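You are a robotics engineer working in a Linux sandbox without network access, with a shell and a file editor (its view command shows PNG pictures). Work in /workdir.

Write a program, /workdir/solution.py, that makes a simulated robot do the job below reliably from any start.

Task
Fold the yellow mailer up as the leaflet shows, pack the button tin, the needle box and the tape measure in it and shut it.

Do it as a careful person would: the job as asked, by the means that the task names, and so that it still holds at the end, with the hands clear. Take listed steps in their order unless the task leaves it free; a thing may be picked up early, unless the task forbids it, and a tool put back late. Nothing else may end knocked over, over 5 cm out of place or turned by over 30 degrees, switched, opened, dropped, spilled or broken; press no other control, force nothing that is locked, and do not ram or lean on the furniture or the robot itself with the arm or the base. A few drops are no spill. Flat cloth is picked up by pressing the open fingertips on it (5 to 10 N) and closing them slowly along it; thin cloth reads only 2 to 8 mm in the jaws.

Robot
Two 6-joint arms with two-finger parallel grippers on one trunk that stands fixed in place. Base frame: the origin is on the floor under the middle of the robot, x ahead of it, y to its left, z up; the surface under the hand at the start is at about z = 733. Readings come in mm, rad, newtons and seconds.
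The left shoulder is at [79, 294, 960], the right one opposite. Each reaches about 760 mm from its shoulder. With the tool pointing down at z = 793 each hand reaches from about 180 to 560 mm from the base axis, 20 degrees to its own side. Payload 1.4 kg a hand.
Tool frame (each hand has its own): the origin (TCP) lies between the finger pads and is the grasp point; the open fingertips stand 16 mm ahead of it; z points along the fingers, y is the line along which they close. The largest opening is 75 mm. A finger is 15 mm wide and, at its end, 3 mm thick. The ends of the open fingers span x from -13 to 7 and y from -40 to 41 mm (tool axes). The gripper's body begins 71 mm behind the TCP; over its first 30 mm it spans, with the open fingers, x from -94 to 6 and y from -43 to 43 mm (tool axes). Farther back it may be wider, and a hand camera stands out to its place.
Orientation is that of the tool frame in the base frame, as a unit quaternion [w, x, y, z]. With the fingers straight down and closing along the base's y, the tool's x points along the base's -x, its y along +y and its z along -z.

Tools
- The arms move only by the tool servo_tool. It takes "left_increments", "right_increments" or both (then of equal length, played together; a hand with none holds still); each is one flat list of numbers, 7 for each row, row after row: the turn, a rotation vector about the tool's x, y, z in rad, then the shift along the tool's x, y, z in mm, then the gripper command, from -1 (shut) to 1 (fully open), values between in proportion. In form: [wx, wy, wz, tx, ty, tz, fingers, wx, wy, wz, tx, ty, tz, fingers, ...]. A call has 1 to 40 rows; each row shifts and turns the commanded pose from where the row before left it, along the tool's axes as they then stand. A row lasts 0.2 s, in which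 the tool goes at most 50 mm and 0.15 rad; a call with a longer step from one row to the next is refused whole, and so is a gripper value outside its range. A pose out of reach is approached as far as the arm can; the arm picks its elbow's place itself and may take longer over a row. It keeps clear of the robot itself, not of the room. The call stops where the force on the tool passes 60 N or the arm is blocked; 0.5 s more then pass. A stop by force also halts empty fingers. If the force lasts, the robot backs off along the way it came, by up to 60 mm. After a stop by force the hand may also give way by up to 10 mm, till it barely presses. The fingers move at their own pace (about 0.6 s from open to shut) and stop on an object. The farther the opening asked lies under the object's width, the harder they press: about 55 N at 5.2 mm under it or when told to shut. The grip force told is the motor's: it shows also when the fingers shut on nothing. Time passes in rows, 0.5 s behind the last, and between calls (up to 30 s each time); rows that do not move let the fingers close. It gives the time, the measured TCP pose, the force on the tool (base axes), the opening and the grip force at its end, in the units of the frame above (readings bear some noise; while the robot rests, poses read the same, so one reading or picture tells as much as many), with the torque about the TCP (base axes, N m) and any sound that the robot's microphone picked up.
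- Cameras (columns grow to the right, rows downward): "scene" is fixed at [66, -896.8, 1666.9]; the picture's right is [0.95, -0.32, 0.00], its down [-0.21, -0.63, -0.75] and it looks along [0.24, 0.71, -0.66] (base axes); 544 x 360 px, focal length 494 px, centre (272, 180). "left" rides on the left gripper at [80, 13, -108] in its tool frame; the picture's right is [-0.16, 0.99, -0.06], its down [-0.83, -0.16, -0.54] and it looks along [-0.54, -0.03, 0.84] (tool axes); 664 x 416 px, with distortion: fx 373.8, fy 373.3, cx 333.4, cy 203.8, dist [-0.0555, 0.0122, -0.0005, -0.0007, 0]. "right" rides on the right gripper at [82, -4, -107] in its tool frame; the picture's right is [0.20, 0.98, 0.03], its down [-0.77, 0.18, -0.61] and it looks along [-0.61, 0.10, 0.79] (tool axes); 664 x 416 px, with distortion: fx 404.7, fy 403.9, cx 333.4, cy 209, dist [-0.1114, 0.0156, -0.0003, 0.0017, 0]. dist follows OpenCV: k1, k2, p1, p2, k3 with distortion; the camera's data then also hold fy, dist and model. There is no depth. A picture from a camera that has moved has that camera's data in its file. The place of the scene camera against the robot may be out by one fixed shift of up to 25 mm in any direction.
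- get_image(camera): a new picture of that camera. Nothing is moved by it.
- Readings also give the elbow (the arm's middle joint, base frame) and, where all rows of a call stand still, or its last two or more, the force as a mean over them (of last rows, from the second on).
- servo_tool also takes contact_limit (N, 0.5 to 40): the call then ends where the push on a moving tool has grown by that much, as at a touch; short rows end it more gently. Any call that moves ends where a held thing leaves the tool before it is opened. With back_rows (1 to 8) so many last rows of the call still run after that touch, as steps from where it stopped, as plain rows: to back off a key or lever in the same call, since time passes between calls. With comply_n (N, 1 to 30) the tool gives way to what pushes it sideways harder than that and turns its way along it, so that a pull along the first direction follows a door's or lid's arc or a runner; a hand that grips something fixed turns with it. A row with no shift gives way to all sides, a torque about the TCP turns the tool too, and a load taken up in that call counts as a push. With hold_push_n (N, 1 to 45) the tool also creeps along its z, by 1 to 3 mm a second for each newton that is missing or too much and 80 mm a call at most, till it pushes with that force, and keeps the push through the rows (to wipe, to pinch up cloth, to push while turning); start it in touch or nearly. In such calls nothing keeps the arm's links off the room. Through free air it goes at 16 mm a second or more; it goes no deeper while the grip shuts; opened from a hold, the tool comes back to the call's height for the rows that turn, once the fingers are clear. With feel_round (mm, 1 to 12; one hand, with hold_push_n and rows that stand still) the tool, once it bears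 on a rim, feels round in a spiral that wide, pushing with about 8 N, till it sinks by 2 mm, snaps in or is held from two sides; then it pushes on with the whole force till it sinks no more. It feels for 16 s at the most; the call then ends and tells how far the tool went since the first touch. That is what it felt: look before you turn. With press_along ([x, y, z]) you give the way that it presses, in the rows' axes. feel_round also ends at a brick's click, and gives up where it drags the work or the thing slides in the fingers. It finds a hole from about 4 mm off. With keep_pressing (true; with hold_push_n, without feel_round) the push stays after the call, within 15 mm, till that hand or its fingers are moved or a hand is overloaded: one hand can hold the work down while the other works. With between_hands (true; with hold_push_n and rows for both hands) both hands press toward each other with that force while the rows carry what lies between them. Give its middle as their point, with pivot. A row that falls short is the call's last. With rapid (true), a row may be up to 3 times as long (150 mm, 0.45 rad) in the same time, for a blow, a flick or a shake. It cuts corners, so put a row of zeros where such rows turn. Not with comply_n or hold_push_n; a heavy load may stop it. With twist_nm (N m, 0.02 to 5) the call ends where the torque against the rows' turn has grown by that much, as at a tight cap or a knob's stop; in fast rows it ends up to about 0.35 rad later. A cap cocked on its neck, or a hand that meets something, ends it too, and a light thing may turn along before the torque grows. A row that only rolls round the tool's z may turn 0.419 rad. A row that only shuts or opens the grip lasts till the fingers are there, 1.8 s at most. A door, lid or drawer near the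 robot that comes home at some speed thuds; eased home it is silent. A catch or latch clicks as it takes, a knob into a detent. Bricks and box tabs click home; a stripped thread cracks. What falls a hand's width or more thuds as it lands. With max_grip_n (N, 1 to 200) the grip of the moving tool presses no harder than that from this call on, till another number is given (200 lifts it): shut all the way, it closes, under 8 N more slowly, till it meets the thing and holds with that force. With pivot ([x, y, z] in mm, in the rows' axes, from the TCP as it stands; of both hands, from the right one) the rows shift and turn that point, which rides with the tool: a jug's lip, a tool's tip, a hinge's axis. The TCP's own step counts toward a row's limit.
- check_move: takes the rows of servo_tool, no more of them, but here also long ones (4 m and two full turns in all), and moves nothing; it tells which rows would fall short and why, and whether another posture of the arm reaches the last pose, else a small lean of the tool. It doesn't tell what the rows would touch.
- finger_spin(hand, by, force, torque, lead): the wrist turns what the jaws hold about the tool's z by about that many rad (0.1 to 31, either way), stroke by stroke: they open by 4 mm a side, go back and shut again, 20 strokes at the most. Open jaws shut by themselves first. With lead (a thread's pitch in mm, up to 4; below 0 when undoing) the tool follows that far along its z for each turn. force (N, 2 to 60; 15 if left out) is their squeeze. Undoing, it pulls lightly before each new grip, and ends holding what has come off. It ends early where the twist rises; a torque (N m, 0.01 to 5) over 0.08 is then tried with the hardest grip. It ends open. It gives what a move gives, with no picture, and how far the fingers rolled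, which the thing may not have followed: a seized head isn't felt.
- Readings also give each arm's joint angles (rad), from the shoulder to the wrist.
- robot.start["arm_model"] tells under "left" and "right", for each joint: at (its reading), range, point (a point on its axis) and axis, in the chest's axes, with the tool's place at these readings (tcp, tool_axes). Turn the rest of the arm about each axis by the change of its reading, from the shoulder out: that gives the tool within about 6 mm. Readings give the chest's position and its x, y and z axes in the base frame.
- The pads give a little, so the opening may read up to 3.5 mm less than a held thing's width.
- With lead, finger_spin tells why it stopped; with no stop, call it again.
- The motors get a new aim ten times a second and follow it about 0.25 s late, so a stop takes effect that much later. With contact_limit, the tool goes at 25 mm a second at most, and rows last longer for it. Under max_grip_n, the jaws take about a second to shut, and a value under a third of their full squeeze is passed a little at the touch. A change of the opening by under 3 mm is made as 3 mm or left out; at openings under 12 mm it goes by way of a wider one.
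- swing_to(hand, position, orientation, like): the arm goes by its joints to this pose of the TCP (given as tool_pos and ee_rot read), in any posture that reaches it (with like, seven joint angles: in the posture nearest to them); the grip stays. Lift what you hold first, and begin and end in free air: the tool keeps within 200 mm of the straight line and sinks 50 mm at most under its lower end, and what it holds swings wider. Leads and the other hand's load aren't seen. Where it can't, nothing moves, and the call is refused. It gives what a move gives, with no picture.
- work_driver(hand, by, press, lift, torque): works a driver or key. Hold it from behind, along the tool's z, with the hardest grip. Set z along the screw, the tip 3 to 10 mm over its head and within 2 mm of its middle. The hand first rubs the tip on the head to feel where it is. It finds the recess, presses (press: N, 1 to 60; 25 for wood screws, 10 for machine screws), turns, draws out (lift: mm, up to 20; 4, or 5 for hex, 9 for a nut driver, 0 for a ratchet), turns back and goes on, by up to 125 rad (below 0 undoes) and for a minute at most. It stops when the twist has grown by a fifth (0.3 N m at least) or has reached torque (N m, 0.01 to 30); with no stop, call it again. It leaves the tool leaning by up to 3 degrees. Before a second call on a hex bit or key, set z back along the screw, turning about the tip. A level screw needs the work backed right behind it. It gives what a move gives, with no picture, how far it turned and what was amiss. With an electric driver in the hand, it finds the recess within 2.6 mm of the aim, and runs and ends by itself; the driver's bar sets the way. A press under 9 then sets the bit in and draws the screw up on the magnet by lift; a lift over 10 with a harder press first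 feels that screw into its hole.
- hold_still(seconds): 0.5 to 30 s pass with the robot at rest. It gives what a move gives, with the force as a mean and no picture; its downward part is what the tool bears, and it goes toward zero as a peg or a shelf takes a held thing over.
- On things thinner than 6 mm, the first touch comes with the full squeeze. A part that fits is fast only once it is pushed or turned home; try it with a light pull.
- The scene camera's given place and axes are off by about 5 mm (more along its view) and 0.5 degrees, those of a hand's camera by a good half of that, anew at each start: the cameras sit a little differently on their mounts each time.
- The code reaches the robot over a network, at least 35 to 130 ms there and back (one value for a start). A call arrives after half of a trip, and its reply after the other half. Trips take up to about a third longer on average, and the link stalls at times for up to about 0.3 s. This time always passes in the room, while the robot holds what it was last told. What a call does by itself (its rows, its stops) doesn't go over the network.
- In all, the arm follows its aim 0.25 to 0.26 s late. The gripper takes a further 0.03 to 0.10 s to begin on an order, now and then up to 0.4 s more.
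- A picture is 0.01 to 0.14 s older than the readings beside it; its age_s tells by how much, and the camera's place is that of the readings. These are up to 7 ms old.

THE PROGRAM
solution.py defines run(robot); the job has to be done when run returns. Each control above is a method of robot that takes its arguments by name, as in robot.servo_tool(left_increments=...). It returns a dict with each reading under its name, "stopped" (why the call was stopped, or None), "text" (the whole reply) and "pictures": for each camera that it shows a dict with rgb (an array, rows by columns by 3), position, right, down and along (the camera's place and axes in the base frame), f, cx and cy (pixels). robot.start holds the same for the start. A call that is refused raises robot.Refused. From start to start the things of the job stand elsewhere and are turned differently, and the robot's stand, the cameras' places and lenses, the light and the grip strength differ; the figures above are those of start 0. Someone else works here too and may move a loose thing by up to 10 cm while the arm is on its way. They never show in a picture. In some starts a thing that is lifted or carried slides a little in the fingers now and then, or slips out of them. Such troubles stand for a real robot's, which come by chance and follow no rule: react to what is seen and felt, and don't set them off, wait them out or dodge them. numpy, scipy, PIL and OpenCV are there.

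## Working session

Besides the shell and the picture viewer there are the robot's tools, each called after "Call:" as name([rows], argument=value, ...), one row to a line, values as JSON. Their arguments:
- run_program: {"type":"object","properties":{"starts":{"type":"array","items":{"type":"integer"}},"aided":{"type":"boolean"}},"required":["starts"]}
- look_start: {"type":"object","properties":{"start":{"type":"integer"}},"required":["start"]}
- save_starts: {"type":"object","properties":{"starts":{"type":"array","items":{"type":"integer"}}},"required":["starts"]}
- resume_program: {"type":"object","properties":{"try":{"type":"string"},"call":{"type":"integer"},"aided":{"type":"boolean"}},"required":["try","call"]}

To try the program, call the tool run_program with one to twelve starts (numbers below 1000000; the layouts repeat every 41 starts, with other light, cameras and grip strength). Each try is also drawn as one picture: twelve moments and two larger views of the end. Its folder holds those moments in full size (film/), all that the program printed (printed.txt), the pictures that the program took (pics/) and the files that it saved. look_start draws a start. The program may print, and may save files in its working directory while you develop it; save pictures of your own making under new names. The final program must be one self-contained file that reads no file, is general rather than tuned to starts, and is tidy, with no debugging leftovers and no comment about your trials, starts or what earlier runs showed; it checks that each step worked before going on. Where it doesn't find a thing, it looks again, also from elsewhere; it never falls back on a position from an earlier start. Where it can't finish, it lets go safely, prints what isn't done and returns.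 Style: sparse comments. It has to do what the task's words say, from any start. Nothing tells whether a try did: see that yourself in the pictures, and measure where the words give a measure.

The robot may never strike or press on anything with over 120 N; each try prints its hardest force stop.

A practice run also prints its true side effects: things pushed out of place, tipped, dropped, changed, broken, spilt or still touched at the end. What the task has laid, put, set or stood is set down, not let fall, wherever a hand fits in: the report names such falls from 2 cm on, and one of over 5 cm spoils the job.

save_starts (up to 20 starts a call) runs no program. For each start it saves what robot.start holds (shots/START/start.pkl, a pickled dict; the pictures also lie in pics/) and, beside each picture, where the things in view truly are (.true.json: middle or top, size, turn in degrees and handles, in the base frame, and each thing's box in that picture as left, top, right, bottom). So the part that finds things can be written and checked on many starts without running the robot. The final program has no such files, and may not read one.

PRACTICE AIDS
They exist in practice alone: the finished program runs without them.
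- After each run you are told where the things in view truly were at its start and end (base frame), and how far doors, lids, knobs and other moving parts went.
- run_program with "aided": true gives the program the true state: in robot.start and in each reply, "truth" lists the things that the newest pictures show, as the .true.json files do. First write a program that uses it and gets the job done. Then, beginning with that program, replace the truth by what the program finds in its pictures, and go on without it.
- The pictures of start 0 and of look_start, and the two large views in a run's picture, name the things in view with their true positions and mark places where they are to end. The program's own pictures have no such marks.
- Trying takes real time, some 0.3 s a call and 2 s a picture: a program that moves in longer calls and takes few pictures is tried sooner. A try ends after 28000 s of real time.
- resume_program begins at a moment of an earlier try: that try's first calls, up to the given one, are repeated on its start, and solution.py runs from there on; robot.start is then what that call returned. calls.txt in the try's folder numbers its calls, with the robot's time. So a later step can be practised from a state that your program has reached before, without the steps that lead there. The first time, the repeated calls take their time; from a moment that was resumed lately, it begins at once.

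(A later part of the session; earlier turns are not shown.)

Call:
run_program(starts=[142,143,144,145,146,147,148,149,150,151])

```text
start 142: the program ran to its end; ended at 318 s after 263 calls; force stops 0; side effects: none; picture: runs/177_start142/film.png
truly, at the start (base frame, mm): yellow mailer middle [435.0, -45.0, 732.0], turned -179.0 degrees; button tin middle [308.0, 271.0, 743.0], turned 62.0 degrees; yellow mailer inside top [435.0, -49.0, 734.0], turned -179.0 degrees; needle box middle [463.0, 243.0, 741.0], turned -2.0 degrees; tape measure middle [334.0, -390.0, 740.0], turned -166.0 degrees; yellow mailer right back ear middle [316.0, -133.0, 732.0], turned to 0.0 degrees (shut 90.0, open 0.0); yellow mailer right lid wing middle [331.0, -220.0, 732.0], turned to 0.0 degrees (shut 90.0, open 0.0); yellow mailer right outer wall middle [309.0, -48.0, 732.0], turned to -0.0 degrees (shut 90.0, open 0.0); yellow mailer right wall top middle [278.0, -48.0, 732.0], turned to 0.0 degrees (shut 90.0, open 0.0); yellow mailer right inner wall middle [248.0, -49.0, 732.0], turned to 0.0 degrees (shut 90.0, open 0.0); yellow mailer back wall middle [436.0, -132.0, 732.0], turned to -0.0 degrees (shut 90.0, open 0.0); yellow mailer lid middle [438.0, -217.0, 732.0], turned to -0.0 degrees (shut 90.0, open 0.0); yellow mailer right front ear middle [312.0, 38.0, 732.0], turned to -0.0 degrees (shut 90.0, open 0.0); yellow mailer tuck flap middle [440.0, -298.0, 732.0], turned to -0.0 degrees (shut 90.0, open 0.0); yellow mailer front wall middle [433.0, 41.0, 732.0], turned to 0.0 degrees (shut 90.0, open 0.0); yellow mailer left lid wing middle [545.0, -216.0, 732.0], turned to 0.0 degrees (shut 90.0, open 0.0)
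truly, at the end (base frame, mm): yellow mailer middle [435.0, -45.0, 732.0], turned -179.0 degrees; button tin middle [367.0, 385.0, 743.0], turned 133.0 degrees; yellow mailer inside top [435.0, -49.0, 734.0], turned -179.0 degrees; needle box middle [463.0, 243.0, 741.0], turned -2.0 degrees; tape measure middle [334.0, -390.0, 740.0], turned -166.0 degrees; yellow mailer right lid wing middle [331.0, -220.0, 732.0], turned to 0.0 degrees (shut 90.0, open 0.0); yellow mailer right back ear middle [316.0, -133.0, 732.0], turned to 0.0 degrees (shut 90.0, open 0.0); yellow mailer lid middle [438.0, -217.0, 732.0], turned to -0.0 degrees (shut 90.0, open 0.0); yellow mailer back wall middle [436.0, -132.0, 732.0], turned to -0.0 degrees (shut 90.0, open 0.0); yellow mailer right front ear middle [312.0, 38.0, 732.0], turned to -0.0 degrees (shut 90.0, open 0.0); yellow mailer tuck flap middle [440.0, -298.0, 732.0], turned to -0.0 degrees (shut 90.0, open 0.0); yellow mailer right outer wall middle [309.0, -48.0, 732.0], turned to -0.0 degrees (shut 90.0, open 0.0); yellow mailer front wall middle [433.0, 41.0, 732.0], turned to 0.0 degrees (shut 90.0, open 0.0); yellow mailer right wall top middle [278.0, -48.0, 732.0], turned to 0.0 degrees (shut 90.0, open 0.0); yellow mailer left lid wing middle [545.0, -216.0, 732.0], turned to 0.0 degrees (shut 90.0, open 0.0); yellow mailer left back ear middle [557.0, -128.0, 732.0], turned to 0.0 degrees (shut 90.0, open 0.0)
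truly, parts that move: yellow mailer right back ear turns from 90 (shut) to 0 (open) degrees: 0 at the start, 0 to 0 on the way, 0 at the end; yellow mailer right lid wing turns from 90 (shut) to 0 (open) degrees: 0 at the start, 0 to 0 on the way, 0 at the end; yellow mailer right outer wall turns from 90 (shut) to 0 (open) degrees: -0 at the start, -0 to -0 on the way, -0 at the end; yellow mailer right wall top turns from 90 (shut) to 0 (open) degrees: 0 at the start, 0 to 0 on the way, 0 at the end; yellow mailer right inner wall turns from 90 (shut) to 0 (open) degrees: 0 at the start, 0 to 0 on the way, 0 at the end; yellow mailer back wall turns from 90 (shut) to 0 (open) degrees: -0 at the start, -0 to -0 on the way, -0 at the end; yellow mailer lid turns from 90 (shut) to 0 (open) degrees: -0 at the start, -0 to -0 on the way, -0 at the end; yellow mailer right front ear turns from 90 (shut) to 0 (open) degrees: -0 at the start, -0 to -0 on the way, -0 at the end
trouble: the left hand cannot reach [ 362.  232. 1007.]
trouble: the left hand cannot reach [ 362.  232. 1007.]
trouble: the left hand cannot reach [ 362.  232. 1007.]
not done: squaring the blank up, measuring the blank, right back ear, left back ear, back wall, creasing the front wall, front wall, right front ear, left front ear, right side wall, left side wall, packing the button tin, packing the needle box, packing the tape measure, right lid wing, left lid wing, tuck flap, shutting the lid

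start 143: the program ran to its end; ended at 1443 s after 869 calls; force stops 0; side effects: none; picture: runs/177_start143/film.png
truly, at the start (base frame, mm): yellow mailer middle [475.0, -38.0, 734.0], turned -60.0 degrees; button tin middle [456.0, -368.0, 744.0], turned 11.0 degrees; yellow mailer inside top [479.0, -36.0, 735.0], turned -60.0 degrees; needle box middle [430.0, 236.0, 741.0], turned -154.0 degrees; tape measure middle [365.0, 388.0, 741.0], turned -61.0 degrees; yellow mailer front wall middle [401.0, -81.0, 734.0], turned to 0.0 degrees (shut 90.0, open 0.0); yellow mailer left front ear middle [341.0, 24.0, 734.0], turned to -0.0 degrees (shut 90.0, open 0.0); yellow mailer right front ear middle [463.0, -185.0, 734.0], turned to -0.0 degrees (shut 90.0, open 0.0); yellow mailer left inner wall middle [381.0, 124.0, 734.0], turned to 0.0 degrees (shut 90.0, open 0.0); yellow mailer left wall top middle [396.0, 98.0, 734.0], turned to 0.0 degrees (shut 90.0, open 0.0); yellow mailer left outer wall middle [412.0, 71.0, 734.0], turned to -0.0 degrees (shut 90.0, open 0.0); yellow mailer right outer wall middle [539.0, -147.0, 734.0], turned to -0.0 degrees (shut 90.0, open 0.0); yellow mailer right wall top middle [555.0, -173.0, 734.0], turned to 0.0 degrees (shut 90.0, open 0.0); yellow mailer left back ear middle [488.0, 110.0, 734.0], turned to 0.0 degrees (shut 90.0, open 0.0); yellow mailer back wall middle [550.0, 6.0, 734.0], turned to -0.0 degrees (shut 90.0, open 0.0); yellow mailer right inner wall middle [570.0, -199.0, 734.0], turned to 0.0 degrees (shut 90.0, open 0.0)
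truly, at the end (base frame, mm): yellow mailer middle [404.0, 4.0, 734.0], turned -85.0 degrees; yellow mailer left wall top middle [396.0, 99.0, 788.0], turned to 92.7 degrees (shut 90.0, open 0.0); yellow mailer right wall top middle [412.0, -91.0, 789.0], turned to 92.0 degrees (shut 90.0, open 0.0); yellow mailer left outer wall middle [396.0, 102.0, 761.0], turned to 89.5 degrees (shut 90.0, open 0.0); yellow mailer left inner wall middle [397.0, 95.0, 761.0], turned to 86.6 degrees (shut 90.0, open 0.0); yellow mailer right outer wall middle [413.0, -95.0, 761.0], turned to 89.5 degrees (shut 90.0, open 0.0); yellow mailer right lid wing middle [411.0, -83.0, 766.0], turned to 88.9 degrees (shut 90.0, open 0.0); yellow mailer right inner wall middle [412.0, -87.0, 761.0], turned to 87.2 degrees (shut 90.0, open 0.0); yellow mailer lid middle [405.0, 4.0, 786.0], turned to 91.1 degrees (shut 90.0, open 0.0); yellow mailer front wall middle [345.0, -1.0, 761.0], turned to 89.3 degrees (shut 90.0, open 0.0); yellow mailer tuck flap middle [348.0, -1.0, 760.0], turned to 88.4 degrees (shut 90.0, open 0.0); yellow mailer back wall middle [463.0, 8.0, 761.0], turned to 91.2 degrees (shut 90.0, open 0.0)
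truly, parts that move: yellow mailer front wall turns from 90 (shut) to 0 (open) degrees: 0 at the start, 0 to 146.9 on the way, 89.3 at the end; yellow mailer left front ear turns from 90 (shut) to 0 (open) degrees: -0 at the start, -28.1 to 160.3 on the way, 89.5 at the end; yellow mailer right front ear turns from 90 (shut) to 0 (open) degrees: -0 at the start, -28.1 to 159.2 on the way, 89.5 at the end; yellow mailer left inner wall turns from 90 (shut) to 0 (open) degrees: 0 at the start, 0 to 109.5 on the way, 86.6 at the end; yellow mailer left wall top turns from 90 (shut) to 0 (open) degrees: 0 at the start, 0 to 99.7 on the way, 92.7 at the end; yellow mailer left outer wall turns from 90 (shut) to 0 (open) degrees: -0 at the start, -0 to 90.5 on the way, 89.5 at the end; yellow mailer right outer wall turns from 90 (shut) to 0 (open) degrees: -0 at the start, -0 to 90.6 on the way, 89.5 at the end; yellow mailer right wall top turns from 90 (shut) to 0 (open) degrees: 0 at the start, 0 to 99.1 on the way, 92 at the end
the mailer is folded, packed and shut

start 144: the program ran to its end; ended at 1533 s after 944 calls; force stops 0; side effects: none; picture: runs/177_start144/film.png
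truly, at the start (base frame, mm): yellow mailer middle [409.0, -96.0, 726.0], turned -41.0 degrees; button tin middle [439.0, 193.0, 736.0], turned -41.0 degrees; yellow mailer inside top [412.0, -92.0, 727.0], turned -41.0 degrees; needle box middle [265.0, 166.0, 735.0], turned 98.0 degrees; tape measure middle [465.0, -392.0, 734.0], turned 166.0 degrees; yellow mailer left lid wing middle [442.0, 105.0, 726.0], turned to 0.0 degrees (shut 90.0, open 0.0); yellow mailer left back ear middle [374.0, 48.0, 726.0], turned to 0.0 degrees (shut 90.0, open 0.0); yellow mailer front wall middle [353.0, -161.0, 726.0], turned to 0.0 degrees (shut 90.0, open 0.0); yellow mailer left inner wall middle [268.0, 27.0, 726.0], turned to 0.0 degrees (shut 90.0, open 0.0); yellow mailer left wall top middle [291.0, 7.0, 726.0], turned to 0.0 degrees (shut 90.0, open 0.0); yellow mailer left outer wall middle [314.0, -13.0, 726.0], turned to -0.0 degrees (shut 90.0, open 0.0); yellow mailer right front ear middle [445.0, -239.0, 726.0], turned to -0.0 degrees (shut 90.0, open 0.0); yellow mailer lid middle [522.0, 34.0, 726.0], turned to -0.0 degrees (shut 90.0, open 0.0); yellow mailer back wall middle [466.0, -30.0, 726.0], turned to -0.0 degrees (shut 90.0, open 0.0); yellow mailer left front ear middle [262.0, -81.0, 726.0], turned to -0.0 degrees (shut 90.0, open 0.0); yellow mailer tuck flap middle [575.0, 96.0, 726.0], turned to -0.0 degrees (shut 90.0, open 0.0)
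truly, at the end (base frame, mm): yellow mailer middle [412.0, 4.0, 726.0], turned -88.0 degrees; yellow mailer left wall top middle [409.0, 99.0, 781.0], turned to 94.5 degrees (shut 90.0, open 0.0); yellow mailer right wall top middle [415.0, -91.0, 781.0], turned to 92.5 degrees (shut 90.0, open 0.0); yellow mailer left outer wall middle [409.0, 103.0, 754.0], turned to 89.5 degrees (shut 90.0, open 0.0); yellow mailer left lid wing middle [409.0, 92.0, 758.0], turned to 88.9 degrees (shut 90.0, open 0.0); yellow mailer left inner wall middle [409.0, 96.0, 753.0], turned to 84.8 degrees (shut 90.0, open 0.0); yellow mailer right outer wall middle [416.0, -94.0, 754.0], turned to 89.5 degrees (shut 90.0, open 0.0); yellow mailer right lid wing middle [415.0, -83.0, 758.0], turned to 88.9 degrees (shut 90.0, open 0.0); yellow mailer right inner wall middle [415.0, -87.0, 753.0], turned to 86.7 degrees (shut 90.0, open 0.0); yellow mailer lid middle [412.0, 4.0, 778.0], turned to 91.1 degrees (shut 90.0, open 0.0); yellow mailer front wall middle [353.0, 2.0, 753.0], turned to 89.2 degrees (shut 90.0, open 0.0); yellow mailer back wall middle [470.0, 6.0, 753.0], turned to 91.2 degrees (shut 90.0, open 0.0); leaflet middle [714.0, -291.0, 857.0], turned -97.0 degrees
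truly, parts that move: yellow mailer left lid wing turns from 90 (shut) to 0 (open) degrees: 0 at the start, -0.1 to 150 on the way, 88.9 at the end; yellow mailer left back ear turns from 90 (shut) to 0 (open) degrees: 0 at the start, 0 to 151.3 on the way, 89.5 at the end; yellow mailer front wall turns from 90 (shut) to 0 (open) degrees: 0 at the start, 0 to 146.3 on the way, 89.2 at the end; yellow mailer left inner wall turns from 90 (shut) to 0 (open) degrees: 0 at the start, 0 to 110 on the way, 84.8 at the end; yellow mailer left wall top turns from 90 (shut) to 0 (open) degrees: 0 at the start, 0 to 99.7 on the way, 94.5 at the end; yellow mailer left outer wall turns from 90 (shut) to 0 (open) degrees: -0 at the start, -0 to 90.5 on the way, 89.5 at the end; yellow mailer right front ear turns from 90 (shut) to 0 (open) degrees: -0 at the start, -27.9 to 151.7 on the way, 89.5 at the end; yellow mailer lid turns from 90 (shut) to 0 (open) degrees: -0 at the start, -2.7 to 91.1 on the way, 91.1 at the end
the mailer is folded, packed and shut

start 145: the program ran to its end; ended at 1522 s after 920 calls; force stops 0; side effects: none; picture: runs/177_start145/film.png
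truly, at the start (base frame, mm): yellow mailer middle [429.0, -126.0, 722.0], turned 98.0 degrees; button tin middle [391.0, -496.0, 732.0], turned -140.0 degrees; yellow mailer inside top [425.0, -127.0, 724.0], turned 98.0 degrees; needle box middle [481.0, 166.0, 731.0], turned -175.0 degrees; tape measure middle [600.0, 104.0, 730.0], turned 55.0 degrees; yellow mailer left back ear middle [362.0, -258.0, 722.0], turned to 0.0 degrees (shut 90.0, open 0.0); yellow mailer left outer wall middle [447.0, -251.0, 722.0], turned to -0.0 degrees (shut 90.0, open 0.0); yellow mailer left wall top middle [451.0, -281.0, 722.0], turned to 0.0 degrees (shut 90.0, open 0.0); yellow mailer left inner wall middle [456.0, -311.0, 722.0], turned to 0.0 degrees (shut 90.0, open 0.0); yellow mailer back wall middle [343.0, -139.0, 722.0], turned to -0.0 degrees (shut 90.0, open 0.0); yellow mailer left lid wing middle [273.0, -257.0, 722.0], turned to 0.0 degrees (shut 90.0, open 0.0); yellow mailer left front ear middle [531.0, -233.0, 722.0], turned to -0.0 degrees (shut 90.0, open 0.0); yellow mailer lid middle [259.0, -151.0, 722.0], turned to -0.0 degrees (shut 90.0, open 0.0); yellow mailer front wall middle [514.0, -113.0, 722.0], turned to 0.0 degrees (shut 90.0, open 0.0); yellow mailer right back ear middle [327.0, -19.0, 722.0], turned to 0.0 degrees (shut 90.0, open 0.0); yellow mailer tuck flap middle [179.0, -163.0, 722.0], turned to -0.0 degrees (shut 90.0, open 0.0)
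truly, at the end (base frame, mm): yellow mailer middle [409.0, -21.0, 722.0], turned -88.0 degrees; yellow mailer left wall top middle [406.0, 74.0, 777.0], turned to 93.6 degrees (shut 90.0, open 0.0); yellow mailer right wall top middle [412.0, -116.0, 777.0], turned to 92.8 degrees (shut 90.0, open 0.0); yellow mailer left outer wall middle [405.0, 78.0, 750.0], turned to 89.5 degrees (shut 90.0, open 0.0); yellow mailer left lid wing middle [406.0, 66.0, 755.0], turned to 88.9 degrees (shut 90.0, open 0.0); yellow mailer left inner wall middle [406.0, 70.0, 750.0], turned to 85.7 degrees (shut 90.0, open 0.0); yellow mailer right outer wall middle [412.0, -119.0, 750.0], turned to 89.5 degrees (shut 90.0, open 0.0); yellow mailer right lid wing middle [411.0, -108.0, 755.0], turned to 89.2 degrees (shut 90.0, open 0.0); yellow mailer right inner wall middle [412.0, -112.0, 750.0], turned to 86.5 degrees (shut 90.0, open 0.0); yellow mailer lid middle [409.0, -21.0, 775.0], turned to 91.0 degrees (shut 90.0, open 0.0); yellow mailer front wall middle [349.0, -23.0, 749.0], turned to 89.1 degrees (shut 90.0, open 0.0); yellow mailer tuck flap middle [352.0, -23.0, 748.0], turned to 88.6 degrees (shut 90.0, open 0.0); yellow mailer back wall middle [467.0, -19.0, 750.0], turned to 91.3 degrees (shut 90.0, open 0.0)
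truly, parts that move: yellow mailer left back ear turns from 90 (shut) to 0 (open) degrees: 0 at the start, 0 to 149.5 on the way, 89.5 at the end; yellow mailer left outer wall turns from 90 (shut) to 0 (open) degrees: -0 at the start, -0 to 90.5 on the way, 89.5 at the end; yellow mailer left wall top turns from 90 (shut) to 0 (open) degrees: 0 at the start, 0 to 99.6 on the way, 93.6 at the end; yellow mailer left inner wall turns from 90 (shut) to 0 (open) degrees: 0 at the start, 0 to 109.3 on the way, 85.7 at the end; yellow mailer back wall turns from 90 (shut) to 0 (open) degrees: -0 at the start, -0 to 91.4 on the way, 91.3 at the end; yellow mailer left lid wing turns from 90 (shut) to 0 (open) degrees: 0 at the start, -0.6 to 148.9 on the way, 88.9 at the end; yellow mailer left front ear turns from 90 (shut) to 0 (open) degrees: -0 at the start, -27.9 to 151.9 on the way, 89.5 at the end; yellow mailer lid turns from 90 (shut) to 0 (open) degrees: -0 at the start, -2.9 to 91 on the way, 91 at the end
the mailer is folded, packed and shut

start 146: the program ran to its end; ended at 1486 s after 948 calls; force stops 0; side effects: none; picture: runs/177_start146/film.png
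truly, at the start (base frame, mm): yellow mailer middle [454.0, 19.0, 724.0], turned -92.0 degrees; button tin middle [665.0, 235.0, 733.0], turned -115.0 degrees; yellow mailer inside top [458.0, 19.0, 725.0], turned -92.0 degrees; needle box middle [611.0, -252.0, 732.0], turned 27.0 degrees; tape measure middle [459.0, 320.0, 731.0], turned 149.0 degrees; yellow mailer right front ear middle [365.0, -100.0, 724.0], turned to -0.0 degrees (shut 90.0, open 0.0); yellow mailer front wall middle [368.0, 21.0, 724.0], turned to 0.0 degrees (shut 90.0, open 0.0); yellow mailer right outer wall middle [450.0, -107.0, 724.0], turned to -0.0 degrees (shut 90.0, open 0.0); yellow mailer right wall top middle [449.0, -138.0, 724.0], turned to 0.0 degrees (shut 90.0, open 0.0); yellow mailer right inner wall middle [448.0, -168.0, 724.0], turned to 0.0 degrees (shut 90.0, open 0.0); yellow mailer left front ear middle [372.0, 142.0, 724.0], turned to -0.0 degrees (shut 90.0, open 0.0); yellow mailer right back ear middle [536.0, -105.0, 724.0], turned to 0.0 degrees (shut 90.0, open 0.0); yellow mailer back wall middle [541.0, 16.0, 724.0], turned to -0.0 degrees (shut 90.0, open 0.0); yellow mailer left wall top middle [459.0, 175.0, 724.0], turned to 0.0 degrees (shut 90.0, open 0.0); yellow mailer left outer wall middle [458.0, 145.0, 724.0], turned to -0.0 degrees (shut 90.0, open 0.0); yellow mailer left inner wall middle [459.0, 206.0, 724.0], turned to 0.0 degrees (shut 90.0, open 0.0)
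truly, at the end (base frame, mm): yellow mailer middle [392.0, 4.0, 724.0], turned -86.0 degrees; yellow mailer right wall top middle [399.0, -91.0, 778.0], turned to 92.8 degrees (shut 90.0, open 0.0); yellow mailer left wall top middle [385.0, 99.0, 778.0], turned to 93.3 degrees (shut 90.0, open 0.0); yellow mailer right outer wall middle [399.0, -95.0, 751.0], turned to 89.5 degrees (shut 90.0, open 0.0); yellow mailer left outer wall middle [384.0, 102.0, 751.0], turned to 89.5 degrees (shut 90.0, open 0.0); yellow mailer right lid wing middle [398.0, -83.0, 756.0], turned to 89.6 degrees (shut 90.0, open 0.0); yellow mailer left lid wing middle [385.0, 91.0, 756.0], turned to 88.9 degrees (shut 90.0, open 0.0); yellow mailer right inner wall middle [398.0, -87.0, 751.0], turned to 86.5 degrees (shut 90.0, open 0.0); yellow mailer left inner wall middle [385.0, 95.0, 751.0], turned to 85.9 degrees (shut 90.0, open 0.0); yellow mailer lid middle [392.0, 4.0, 776.0], turned to 90.9 degrees (shut 90.0, open 0.0); yellow mailer front wall middle [332.0, -1.0, 751.0], turned to 89.1 degrees (shut 90.0, open 0.0); yellow mailer tuck flap middle [335.0, 0.0, 750.0], turned to 88.6 degrees (shut 90.0, open 0.0); yellow mailer back wall middle [450.0, 8.0, 751.0], turned to 91.4 degrees (shut 90.0, open 0.0)
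truly, parts that move: yellow mailer right front ear turns from 90 (shut) to 0 (open) degrees: -0 at the start, -23.6 to 151.2 on the way, 89.5 at the end; yellow mailer front wall turns from 90 (shut) to 0 (open) degrees: 0 at the start, 0 to 144.7 on the way, 89.1 at the end; yellow mailer right outer wall turns from 90 (shut) to 0 (open) degrees: -0 at the start, -0 to 90.5 on the way, 89.5 at the end; yellow mailer right wall top turns from 90 (shut) to 0 (open) degrees: 0 at the start, 0 to 99 on the way, 92.8 at the end; yellow mailer right inner wall turns from 90 (shut) to 0 (open) degrees: 0 at the start, 0 to 108.3 on the way, 86.5 at the end; yellow mailer left front ear turns from 90 (shut) to 0 (open) degrees: -0 at the start, -23.6 to 154.2 on the way, 89.5 at the end; yellow mailer right back ear turns from 90 (shut) to 0 (open) degrees: 0 at the start, 0 to 149.1 on the way, 89.5 at the end; yellow mailer back wall turns from 90 (shut) to 0 (open) degrees: -0 at the start, -0 to 91.4 on the way, 91.4 at the end
the mailer is folded, packed and shut

start 147: the program ran to its end; ended at 1432 s after 883 calls; force stops 0; side effects: none; picture: runs/177_start147/film.png
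truly, at the start (base frame, mm): yellow mailer middle [481.0, 20.0, 725.0], turned -135.0 degrees; button tin middle [678.0, 237.0, 736.0], turned 68.0 degrees; yellow mailer inside top [484.0, 17.0, 727.0], turned -135.0 degrees; needle box middle [512.0, 388.0, 734.0], turned 97.0 degrees; tape measure middle [700.0, -249.0, 733.0], turned 133.0 degrees; yellow mailer right inner wall middle [350.0, -114.0, 725.0], turned to 0.0 degrees (shut 90.0, open 0.0); yellow mailer right wall top middle [371.0, -92.0, 725.0], turned to 0.0 degrees (shut 90.0, open 0.0); yellow mailer right outer wall middle [393.0, -70.0, 725.0], turned to -0.0 degrees (shut 90.0, open 0.0); yellow mailer right front ear middle [336.0, -7.0, 725.0], turned to -0.0 degrees (shut 90.0, open 0.0); yellow mailer right back ear middle [457.0, -126.0, 725.0], turned to 0.0 degrees (shut 90.0, open 0.0); yellow mailer front wall middle [420.0, 80.0, 725.0], turned to 0.0 degrees (shut 90.0, open 0.0); yellow mailer right lid wing middle [529.0, -178.0, 725.0], turned to 0.0 degrees (shut 90.0, open 0.0); yellow mailer back wall middle [543.0, -41.0, 725.0], turned to -0.0 degrees (shut 90.0, open 0.0); yellow mailer left front ear middle [505.0, 166.0, 725.0], turned to -0.0 degrees (shut 90.0, open 0.0); yellow mailer lid middle [603.0, -101.0, 725.0], turned to -0.0 degrees (shut 90.0, open 0.0); yellow mailer left outer wall middle [570.0, 109.0, 725.0], turned to -0.0 degrees (shut 90.0, open 0.0)
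truly, at the end (base frame, mm): yellow mailer middle [405.0, -10.0, 725.0], turned -89.0 degrees; yellow mailer right wall top middle [406.0, -105.0, 780.0], turned to 92.4 degrees (shut 90.0, open 0.0); yellow mailer left wall top middle [403.0, 85.0, 780.0], turned to 93.5 degrees (shut 90.0, open 0.0); yellow mailer right outer wall middle [406.0, -108.0, 753.0], turned to 89.5 degrees (shut 90.0, open 0.0); yellow mailer left outer wall middle [403.0, 89.0, 753.0], turned to 89.5 degrees (shut 90.0, open 0.0); yellow mailer right lid wing middle [406.0, -97.0, 758.0], turned to 88.9 degrees (shut 90.0, open 0.0); yellow mailer left lid wing middle [403.0, 78.0, 758.0], turned to 88.9 degrees (shut 90.0, open 0.0); yellow mailer right inner wall middle [406.0, -101.0, 753.0], turned to 86.8 degrees (shut 90.0, open 0.0); yellow mailer left inner wall middle [403.0, 82.0, 753.0], turned to 85.7 degrees (shut 90.0, open 0.0); yellow mailer lid middle [405.0, -10.0, 778.0], turned to 91.0 degrees (shut 90.0, open 0.0); yellow mailer front wall middle [345.0, -11.0, 753.0], turned to 89.1 degrees (shut 90.0, open 0.0); yellow mailer tuck flap middle [348.0, -11.0, 752.0], turned to 88.6 degrees (shut 90.0, open 0.0); yellow mailer back wall middle [463.0, -9.0, 753.0], turned to 91.3 degrees (shut 90.0, open 0.0)
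truly, parts that move: yellow mailer right inner wall turns from 90 (shut) to 0 (open) degrees: 0 at the start, 0 to 108.1 on the way, 86.8 at the end; yellow mailer right wall top turns from 90 (shut) to 0 (open) degrees: 0 at the start, 0 to 99.5 on the way, 92.4 at the end; yellow mailer right outer wall turns from 90 (shut) to 0 (open) degrees: -0 at the start, -0 to 90.6 on the way, 89.5 at the end; yellow mailer right front ear turns from 90 (shut) to 0 (open) degrees: -0 at the start, -27.9 to 155.4 on the way, 89.5 at the end; yellow mailer right back ear turns from 90 (shut) to 0 (open) degrees: 0 at the start, 0 to 153.4 on the way, 89.5 at the end; yellow mailer front wall turns from 90 (shut) to 0 (open) degrees: 0 at the start, 0 to 146.5 on the way, 89.1 at the end; yellow mailer right lid wing turns from 90 (shut) to 0 (open) degrees: 0 at the start, -0.4 to 151.1 on the way, 88.9 at the end; yellow mailer back wall turns from 90 (shut) to 0 (open) degrees: -0 at the start, -0 to 91.4 on the way, 91.3 at the end
the mailer is folded, packed and shut

start 148: the program ran to its end; ended at 1668 s after 1003 calls; force stops 0; side effects: none; picture: runs/177_start148/film.png
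truly, at the start (base frame, mm): yellow mailer middle [386.0, -147.0, 728.0], turned 144.0 degrees; button tin middle [333.0, -465.0, 739.0], turned 168.0 degrees; yellow mailer inside top [384.0, -151.0, 729.0], turned 144.0 degrees; needle box middle [650.0, 72.0, 736.0], turned -107.0 degrees; tape measure middle [402.0, 143.0, 735.0], turned 77.0 degrees; yellow mailer right front ear middle [338.0, -7.0, 728.0], turned to -0.0 degrees (shut 90.0, open 0.0); yellow mailer right inner wall middle [235.0, -37.0, 728.0], turned to 0.0 degrees (shut 90.0, open 0.0); yellow mailer right wall top middle [259.0, -55.0, 728.0], turned to 0.0 degrees (shut 90.0, open 0.0); yellow mailer right outer wall middle [284.0, -73.0, 728.0], turned to -0.0 degrees (shut 90.0, open 0.0); yellow mailer left lid wing middle [371.0, -350.0, 728.0], turned to 0.0 degrees (shut 90.0, open 0.0); yellow mailer lid middle [286.0, -286.0, 728.0], turned to -0.0 degrees (shut 90.0, open 0.0); yellow mailer back wall middle [335.0, -217.0, 728.0], turned to -0.0 degrees (shut 90.0, open 0.0); yellow mailer left back ear middle [434.0, -287.0, 728.0], turned to 0.0 degrees (shut 90.0, open 0.0); yellow mailer right back ear middle [238.0, -145.0, 728.0], turned to 0.0 degrees (shut 90.0, open 0.0); yellow mailer tuck flap middle [238.0, -352.0, 728.0], turned to -0.0 degrees (shut 90.0, open 0.0); yellow mailer front wall middle [437.0, -77.0, 728.0], turned to 0.0 degrees (shut 90.0, open 0.0)
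truly, at the end (base frame, mm): yellow mailer middle [408.0, -1.0, 728.0], turned -89.0 degrees; yellow mailer left wall top middle [406.0, 94.0, 783.0], turned to 93.7 degrees (shut 90.0, open 0.0); yellow mailer right wall top middle [409.0, -96.0, 783.0], turned to 92.5 degrees (shut 90.0, open 0.0); yellow mailer left outer wall middle [406.0, 98.0, 755.0], turned to 89.5 degrees (shut 90.0, open 0.0); yellow mailer left lid wing middle [406.0, 86.0, 760.0], turned to 89.0 degrees (shut 90.0, open 0.0); yellow mailer left inner wall middle [407.0, 90.0, 755.0], turned to 85.6 degrees (shut 90.0, open 0.0); yellow mailer right outer wall middle [409.0, -99.0, 755.0], turned to 89.5 degrees (shut 90.0, open 0.0); yellow mailer right lid wing middle [409.0, -88.0, 760.0], turned to 88.9 degrees (shut 90.0, open 0.0); yellow mailer right inner wall middle [409.0, -92.0, 755.0], turned to 86.7 degrees (shut 90.0, open 0.0); yellow mailer lid middle [408.0, -1.0, 780.0], turned to 91.2 degrees (shut 90.0, open 0.0); yellow mailer front wall middle [348.0, -2.0, 755.0], turned to 89.2 degrees (shut 90.0, open 0.0); yellow mailer back wall middle [466.0, 0.0, 755.0], turned to 91.1 degrees (shut 90.0, open 0.0)
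truly, parts that move: yellow mailer right front ear turns from 90 (shut) to 0 (open) degrees: -0 at the start, -25.9 to 161.2 on the way, 89.5 at the end; yellow mailer right inner wall turns from 90 (shut) to 0 (open) degrees: 0 at the start, 0 to 109.1 on the way, 86.7 at the end; yellow mailer right wall top turns from 90 (shut) to 0 (open) degrees: 0 at the start, 0 to 98.8 on the way, 92.5 at the end; yellow mailer right outer wall turns from 90 (shut) to 0 (open) degrees: -0 at the start, -0 to 90.7 on the way, 89.5 at the end; yellow mailer left lid wing turns from 90 (shut) to 0 (open) degrees: 0 at the start, -0.1 to 152.8 on the way, 89 at the end; yellow mailer lid turns from 90 (shut) to 0 (open) degrees: -0 at the start, -1.5 to 91.2 on the way, 91.2 at the end; yellow mailer back wall turns from 90 (shut) to 0 (open) degrees: -0 at the start, -0 to 91.4 on the way, 91.1 at the end; yellow mailer left back ear turns from 90 (shut) to 0 (open) degrees: 0 at the start, 0 to 152.4 on the way, 89.5 at the end
the mailer is folded, packed and shut

start 149: the program ran to its end; ended at 1492 s after 924 calls; force stops 0; side effects: none; picture: runs/177_start149/film.png
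truly, at the start (base frame, mm): yellow mailer middle [464.0, -137.0, 726.0], turned -95.0 degrees; button tin middle [641.0, 183.0, 736.0], turned -126.0 degrees; yellow mailer inside top [468.0, -138.0, 728.0], turned -95.0 degrees; needle box middle [386.0, 178.0, 735.0], turned 95.0 degrees; tape measure middle [560.0, -345.0, 734.0], turned -160.0 degrees; yellow mailer right front ear middle [368.0, -250.0, 726.0], turned to -0.0 degrees (shut 90.0, open 0.0); yellow mailer front wall middle [378.0, -129.0, 726.0], turned to 0.0 degrees (shut 90.0, open 0.0); yellow mailer right outer wall middle [452.0, -263.0, 726.0], turned to -0.0 degrees (shut 90.0, open 0.0); yellow mailer left front ear middle [390.0, -9.0, 726.0], turned to -0.0 degrees (shut 90.0, open 0.0); yellow mailer right wall top middle [449.0, -294.0, 726.0], turned to 0.0 degrees (shut 90.0, open 0.0); yellow mailer right inner wall middle [446.0, -324.0, 726.0], turned to 0.0 degrees (shut 90.0, open 0.0); yellow mailer left inner wall middle [481.0, 49.0, 726.0], turned to 0.0 degrees (shut 90.0, open 0.0); yellow mailer left wall top middle [479.0, 19.0, 726.0], turned to 0.0 degrees (shut 90.0, open 0.0); yellow mailer right back ear middle [537.0, -266.0, 726.0], turned to 0.0 degrees (shut 90.0, open 0.0); yellow mailer left outer wall middle [476.0, -12.0, 726.0], turned to -0.0 degrees (shut 90.0, open 0.0); yellow mailer back wall middle [550.0, -146.0, 726.0], turned to -0.0 degrees (shut 90.0, open 0.0)
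truly, at the end (base frame, mm): yellow mailer middle [410.0, 2.0, 726.0], turned -89.0 degrees; yellow mailer right wall top middle [411.0, -93.0, 781.0], turned to 92.4 degrees (shut 90.0, open 0.0); yellow mailer left wall top middle [409.0, 98.0, 781.0], turned to 94.1 degrees (shut 90.0, open 0.0); yellow mailer right outer wall middle [411.0, -96.0, 754.0], turned to 89.5 degrees (shut 90.0, open 0.0); yellow mailer right lid wing middle [411.0, -85.0, 759.0], turned to 88.9 degrees (shut 90.0, open 0.0); yellow mailer right inner wall middle [411.0, -89.0, 754.0], turned to 86.8 degrees (shut 90.0, open 0.0); yellow mailer left outer wall middle [409.0, 101.0, 754.0], turned to 89.5 degrees (shut 90.0, open 0.0); yellow mailer left lid wing middle [409.0, 90.0, 759.0], turned to 88.9 degrees (shut 90.0, open 0.0); yellow mailer left inner wall middle [409.0, 94.0, 754.0], turned to 85.1 degrees (shut 90.0, open 0.0); yellow mailer lid middle [410.0, 2.0, 779.0], turned to 91.0 degrees (shut 90.0, open 0.0); yellow mailer front wall middle [351.0, 2.0, 753.0], turned to 89.1 degrees (shut 90.0, open 0.0); yellow mailer tuck flap middle [354.0, 2.0, 752.0], turned to 88.6 degrees (shut 90.0, open 0.0); yellow mailer back wall middle [468.0, 3.0, 754.0], turned to 91.3 degrees (shut 90.0, open 0.0)
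truly, parts that move: yellow mailer right front ear turns from 90 (shut) to 0 (open) degrees: -0 at the start, -29.5 to 156.5 on the way, 89.5 at the end; yellow mailer front wall turns from 90 (shut) to 0 (open) degrees: 0 at the start, 0 to 147.2 on the way, 89.1 at the end; yellow mailer right outer wall turns from 90 (shut) to 0 (open) degrees: -0 at the start, -0 to 90.5 on the way, 89.5 at the end; yellow mailer left front ear turns from 90 (shut) to 0 (open) degrees: -0 at the start, -29.5 to 154.6 on the way, 89.5 at the end; yellow mailer right wall top turns from 90 (shut) to 0 (open) degrees: 0 at the start, 0 to 99.5 on the way, 92.4 at the end; yellow mailer right inner wall turns from 90 (shut) to 0 (open) degrees: 0 at the start, 0 to 109 on the way, 86.8 at the end; yellow mailer left inner wall turns from 90 (shut) to 0 (open) degrees: 0 at the start, 0 to 98.8 on the way, 85.1 at the end; yellow mailer left wall top turns from 90 (shut) to 0 (open) degrees: 0 at the start, -0.1 to 99.4 on the way, 94.1 at the end
the mailer is folded, packed and shut

start 150: the program ran to its end; ended at 1689 s after 996 calls; force stops 0; side effects: none; picture: runs/177_start150/film.png
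truly, at the start (base frame, mm): yellow mailer middle [291.0, -103.0, 736.0], turned -62.0 degrees; button tin middle [499.0, -263.0, 746.0], turned -15.0 degrees; yellow mailer inside top [294.0, -101.0, 737.0], turned -62.0 degrees; needle box middle [460.0, 247.0, 744.0], turned -91.0 degrees; tape measure middle [238.0, 278.0, 744.0], turned -82.0 degrees; yellow mailer left back ear middle [308.0, 44.0, 736.0], turned to 0.0 degrees (shut 90.0, open 0.0); yellow mailer left lid wing middle [392.0, 74.0, 736.0], turned to 0.0 degrees (shut 90.0, open 0.0); yellow mailer left wall top middle [216.0, 35.0, 736.0], turned to 0.0 degrees (shut 90.0, open 0.0); yellow mailer left inner wall middle [202.0, 62.0, 736.0], turned to 0.0 degrees (shut 90.0, open 0.0); yellow mailer left outer wall middle [231.0, 8.0, 736.0], turned to -0.0 degrees (shut 90.0, open 0.0); yellow mailer back wall middle [367.0, -61.0, 736.0], turned to -0.0 degrees (shut 90.0, open 0.0); yellow mailer lid middle [442.0, -21.0, 736.0], turned to -0.0 degrees (shut 90.0, open 0.0); yellow mailer front wall middle [215.0, -144.0, 736.0], turned to 0.0 degrees (shut 90.0, open 0.0); yellow mailer left front ear middle [158.0, -37.0, 736.0], turned to -0.0 degrees (shut 90.0, open 0.0); yellow mailer tuck flap middle [513.0, 18.0, 736.0], turned to -0.0 degrees (shut 90.0, open 0.0); yellow mailer right outer wall middle [351.0, -214.0, 736.0], turned to -0.0 degrees (shut 90.0, open 0.0)
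truly, at the end (base frame, mm): yellow mailer middle [368.0, -146.0, 736.0], turned -94.0 degrees; yellow mailer right wall top middle [362.0, -241.0, 791.0], turned to 93.3 degrees (shut 90.0, open 0.0); yellow mailer right lid wing middle [362.0, -233.0, 768.0], turned to 88.9 degrees (shut 90.0, open 0.0); yellow mailer lid middle [369.0, -146.0, 789.0], turned to 90.9 degrees (shut 90.0, open 0.0); yellow mailer right inner wall middle [362.0, -237.0, 763.0], turned to 86.0 degrees (shut 90.0, open 0.0); yellow mailer right outer wall middle [362.0, -244.0, 764.0], turned to 89.5 degrees (shut 90.0, open 0.0); yellow mailer front wall middle [309.0, -142.0, 763.0], turned to 89.1 degrees (shut 90.0, open 0.0); yellow mailer tuck flap middle [312.0, -142.0, 762.0], turned to 88.6 degrees (shut 90.0, open 0.0); yellow mailer back wall middle [427.0, -150.0, 764.0], turned to 91.4 degrees (shut 90.0, open 0.0); yellow mailer left wall top middle [375.0, -51.0, 791.0], turned to 92.5 degrees (shut 90.0, open 0.0); yellow mailer left inner wall middle [375.0, -55.0, 764.0], turned to 86.7 degrees (shut 90.0, open 0.0); yellow mailer left outer wall middle [375.0, -48.0, 764.0], turned to 89.5 degrees (shut 90.0, open 0.0); leaflet middle [715.0, -96.0, 867.0], turned -100.0 degrees
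truly, parts that move: yellow mailer left back ear turns from 90 (shut) to 0 (open) degrees: 0 at the start, 0 to 152.7 on the way, 89.5 at the end; yellow mailer left lid wing turns from 90 (shut) to 0 (open) degrees: 0 at the start, -0.5 to 149 on the way, 88.9 at the end; yellow mailer left wall top turns from 90 (shut) to 0 (open) degrees: 0 at the start, 0 to 99.8 on the way, 92.5 at the end; yellow mailer left inner wall turns from 90 (shut) to 0 (open) degrees: 0 at the start, 0 to 109.3 on the way, 86.7 at the end; yellow mailer left outer wall turns from 90 (shut) to 0 (open) degrees: -0 at the start, -0 to 90.5 on the way, 89.5 at the end; yellow mailer back wall turns from 90 (shut) to 0 (open) degrees: -0 at the start, -0 to 91.4 on the way, 91.4 at the end; yellow mailer lid turns from 90 (shut) to 0 (open) degrees: -0 at the start, -1.9 to 91 on the way, 90.9 at the end; yellow mailer front wall turns from 90 (shut) to 0 (open) degrees: 0 at the start, 0 to 145 on the way, 89.1 at the end
the mailer is folded, packed and shut

start 151: the program ran to its end; ended at 3446 s after 2390 calls; force stops 0; side effects: none; picture: runs/177_start151/film.png
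truly, at the start (base frame, mm): yellow mailer middle [414.0, -157.0, 725.0], turned -109.0 degrees; button tin middle [545.0, 186.0, 735.0], turned -90.0 degrees; yellow mailer inside top [418.0, -159.0, 727.0], turned -109.0 degrees; needle box middle [650.0, -39.0, 734.0], turned 59.0 degrees; tape measure middle [491.0, -437.0, 733.0], turned 72.0 degrees; yellow mailer right outer wall middle [374.0, -277.0, 725.0], turned to -0.0 degrees (shut 90.0, open 0.0); yellow mailer right wall top middle [364.0, -306.0, 725.0], turned to 0.0 degrees (shut 90.0, open 0.0); yellow mailer right front ear middle [295.0, -245.0, 725.0], turned to -0.0 degrees (shut 90.0, open 0.0); yellow mailer right inner wall middle [354.0, -335.0, 725.0], turned to 0.0 degrees (shut 90.0, open 0.0); yellow mailer right back ear middle [456.0, -299.0, 725.0], turned to 0.0 degrees (shut 90.0, open 0.0); yellow mailer front wall middle [333.0, -130.0, 725.0], turned to 0.0 degrees (shut 90.0, open 0.0); yellow mailer back wall middle [496.0, -185.0, 725.0], turned to -0.0 degrees (shut 90.0, open 0.0); yellow mailer right lid wing middle [544.0, -314.0, 725.0], turned to 0.0 degrees (shut 90.0, open 0.0); yellow mailer lid middle [577.0, -212.0, 725.0], turned to -0.0 degrees (shut 90.0, open 0.0); yellow mailer left front ear middle [372.0, -16.0, 725.0], turned to -0.0 degrees (shut 90.0, open 0.0); yellow mailer left outer wall middle [455.0, -38.0, 725.0], turned to -0.0 degrees (shut 90.0, open 0.0)
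truly, at the end (base frame, mm): yellow mailer middle [414.0, -157.0, 725.0], turned -109.0 degrees; button tin middle [388.0, 388.0, 735.0], turned -62.0 degrees; yellow mailer inside top [418.0, -159.0, 727.0], turned -109.0 degrees; needle box middle [401.0, -504.0, 734.0], turned -31.0 degrees; tape measure middle [491.0, -437.0, 733.0], turned 72.0 degrees; yellow mailer right front ear middle [295.0, -245.0, 725.0], turned to -0.0 degrees (shut 90.0, open 0.0); yellow mailer front wall middle [333.0, -130.0, 725.0], turned to 0.0 degrees (shut 90.0, open 0.0); yellow mailer right outer wall middle [374.0, -277.0, 725.0], turned to -0.0 degrees (shut 90.0, open 0.0); yellow mailer right wall top middle [364.0, -306.0, 725.0], turned to 0.0 degrees (shut 90.0, open 0.0); yellow mailer right inner wall middle [354.0, -335.0, 725.0], turned to 0.0 degrees (shut 90.0, open 0.0); yellow mailer right back ear middle [456.0, -299.0, 725.0], turned to 0.0 degrees (shut 90.0, open 0.0); yellow mailer back wall middle [496.0, -185.0, 725.0], turned to -0.0 degrees (shut 90.0, open 0.0); yellow mailer left front ear middle [372.0, -16.0, 725.0], turned to -0.0 degrees (shut 90.0, open 0.0); yellow mailer left inner wall middle [474.0, 20.0, 725.0], turned to 0.0 degrees (shut 90.0, open 0.0); yellow mailer left outer wall middle [455.0, -38.0, 725.0], turned to -0.0 degrees (shut 90.0, open 0.0); yellow mailer left wall top middle [465.0, -9.0, 725.0], turned to 0.0 degrees (shut 90.0, open 0.0)
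truly, parts that move: yellow mailer right outer wall turns from 90 (shut) to 0 (open) degrees: -0 at the start, -0 to -0 on the way, -0 at the end; yellow mailer right wall top turns from 90 (shut) to 0 (open) degrees: 0 at the start, 0 to 0 on the way, 0 at the end; yellow mailer right front ear turns from 90 (shut) to 0 (open) degrees: -0 at the start, -0 to -0 on the way, -0 at the end; yellow mailer right inner wall turns from 90 (shut) to 0 (open) degrees: 0 at the start, 0 to 0 on the way, 0 at the end; yellow mailer right back ear turns from 90 (shut) to 0 (open) degrees: 0 at the start, 0 to 0 on the way, 0 at the end; yellow mailer front wall turns from 90 (shut) to 0 (open) degrees: 0 at the start, 0 to 0 on the way, 0 at the end; yellow mailer back wall turns from 90 (shut) to 0 (open) degrees: -0 at the start, -0 to -0 on the way, -0 at the end; yellow mailer right lid wing turns from 90 (shut) to 0 (open) degrees: 0 at the start, 0 to 0 on the way, 0 at the end
needle box: it has slipped out
needle box: it has slipped out
needle box: it has slipped out
needle box: it has slipped out
needle box: it has slipped out
needle box: it has slipped out
trouble: the work place cannot be cleared
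needle box: it has slipped out
needle box: it has slipped out
needle box: it has slipped out
needle box: it has slipped out
needle box: it has slipped out
needle box: it has slipped out
needle box: it has slipped out
needle box: it has slipped out
trouble: the work place cannot be cleared
needle box: it has slipped out
needle box: it has slipped out
needle box: it has slipped out
needle box: it has slipped out
needle box: it has slipped out
needle box: it has slipped out
needle box: it has slipped out
trouble: the work place cannot be cleared
not done: squaring the blank up, measuring the blank, right back ear, left back ear, back wall, creasing the front wall, front wall, right front ear, left front ear, right side wall, left side wall, packing the button tin, packing the needle box, packing the tape measure, right lid wing, left lid wing, tuck flap, shutting the lid
```

```bash
cd /workdir && cmp solution.py keep/final5.py && cmp solution.py runs/177_start151/solution.py && echo "same as tested"; grep -c "slipped" runs/177_start151/printed.txt; grep -nE "DBG|open\(|pickle|imwrite" solution.py
```

```text
same as tested
21
```

View /workdir/runs/177_start151/film.png

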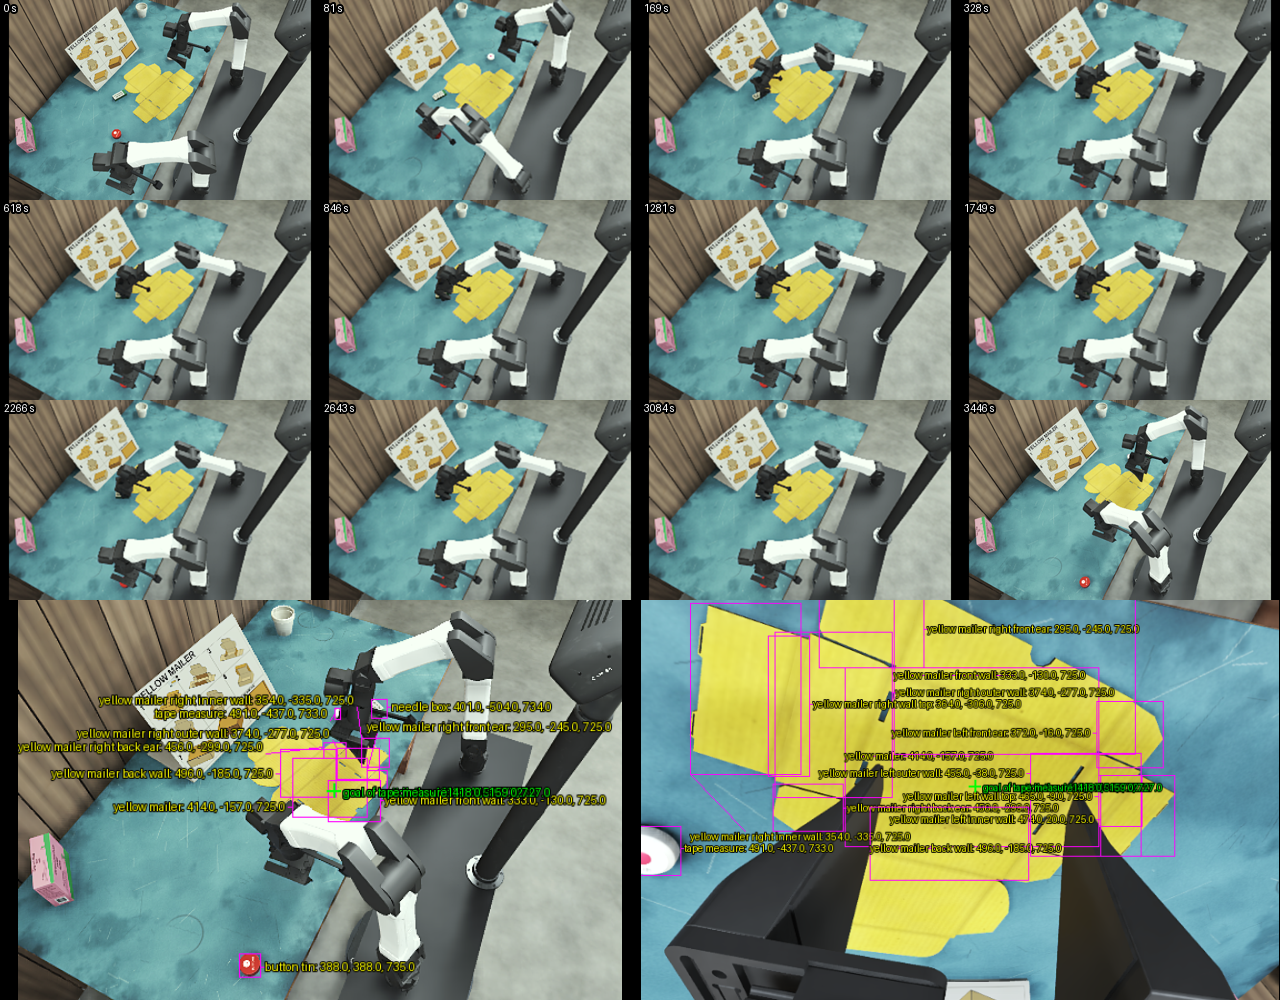

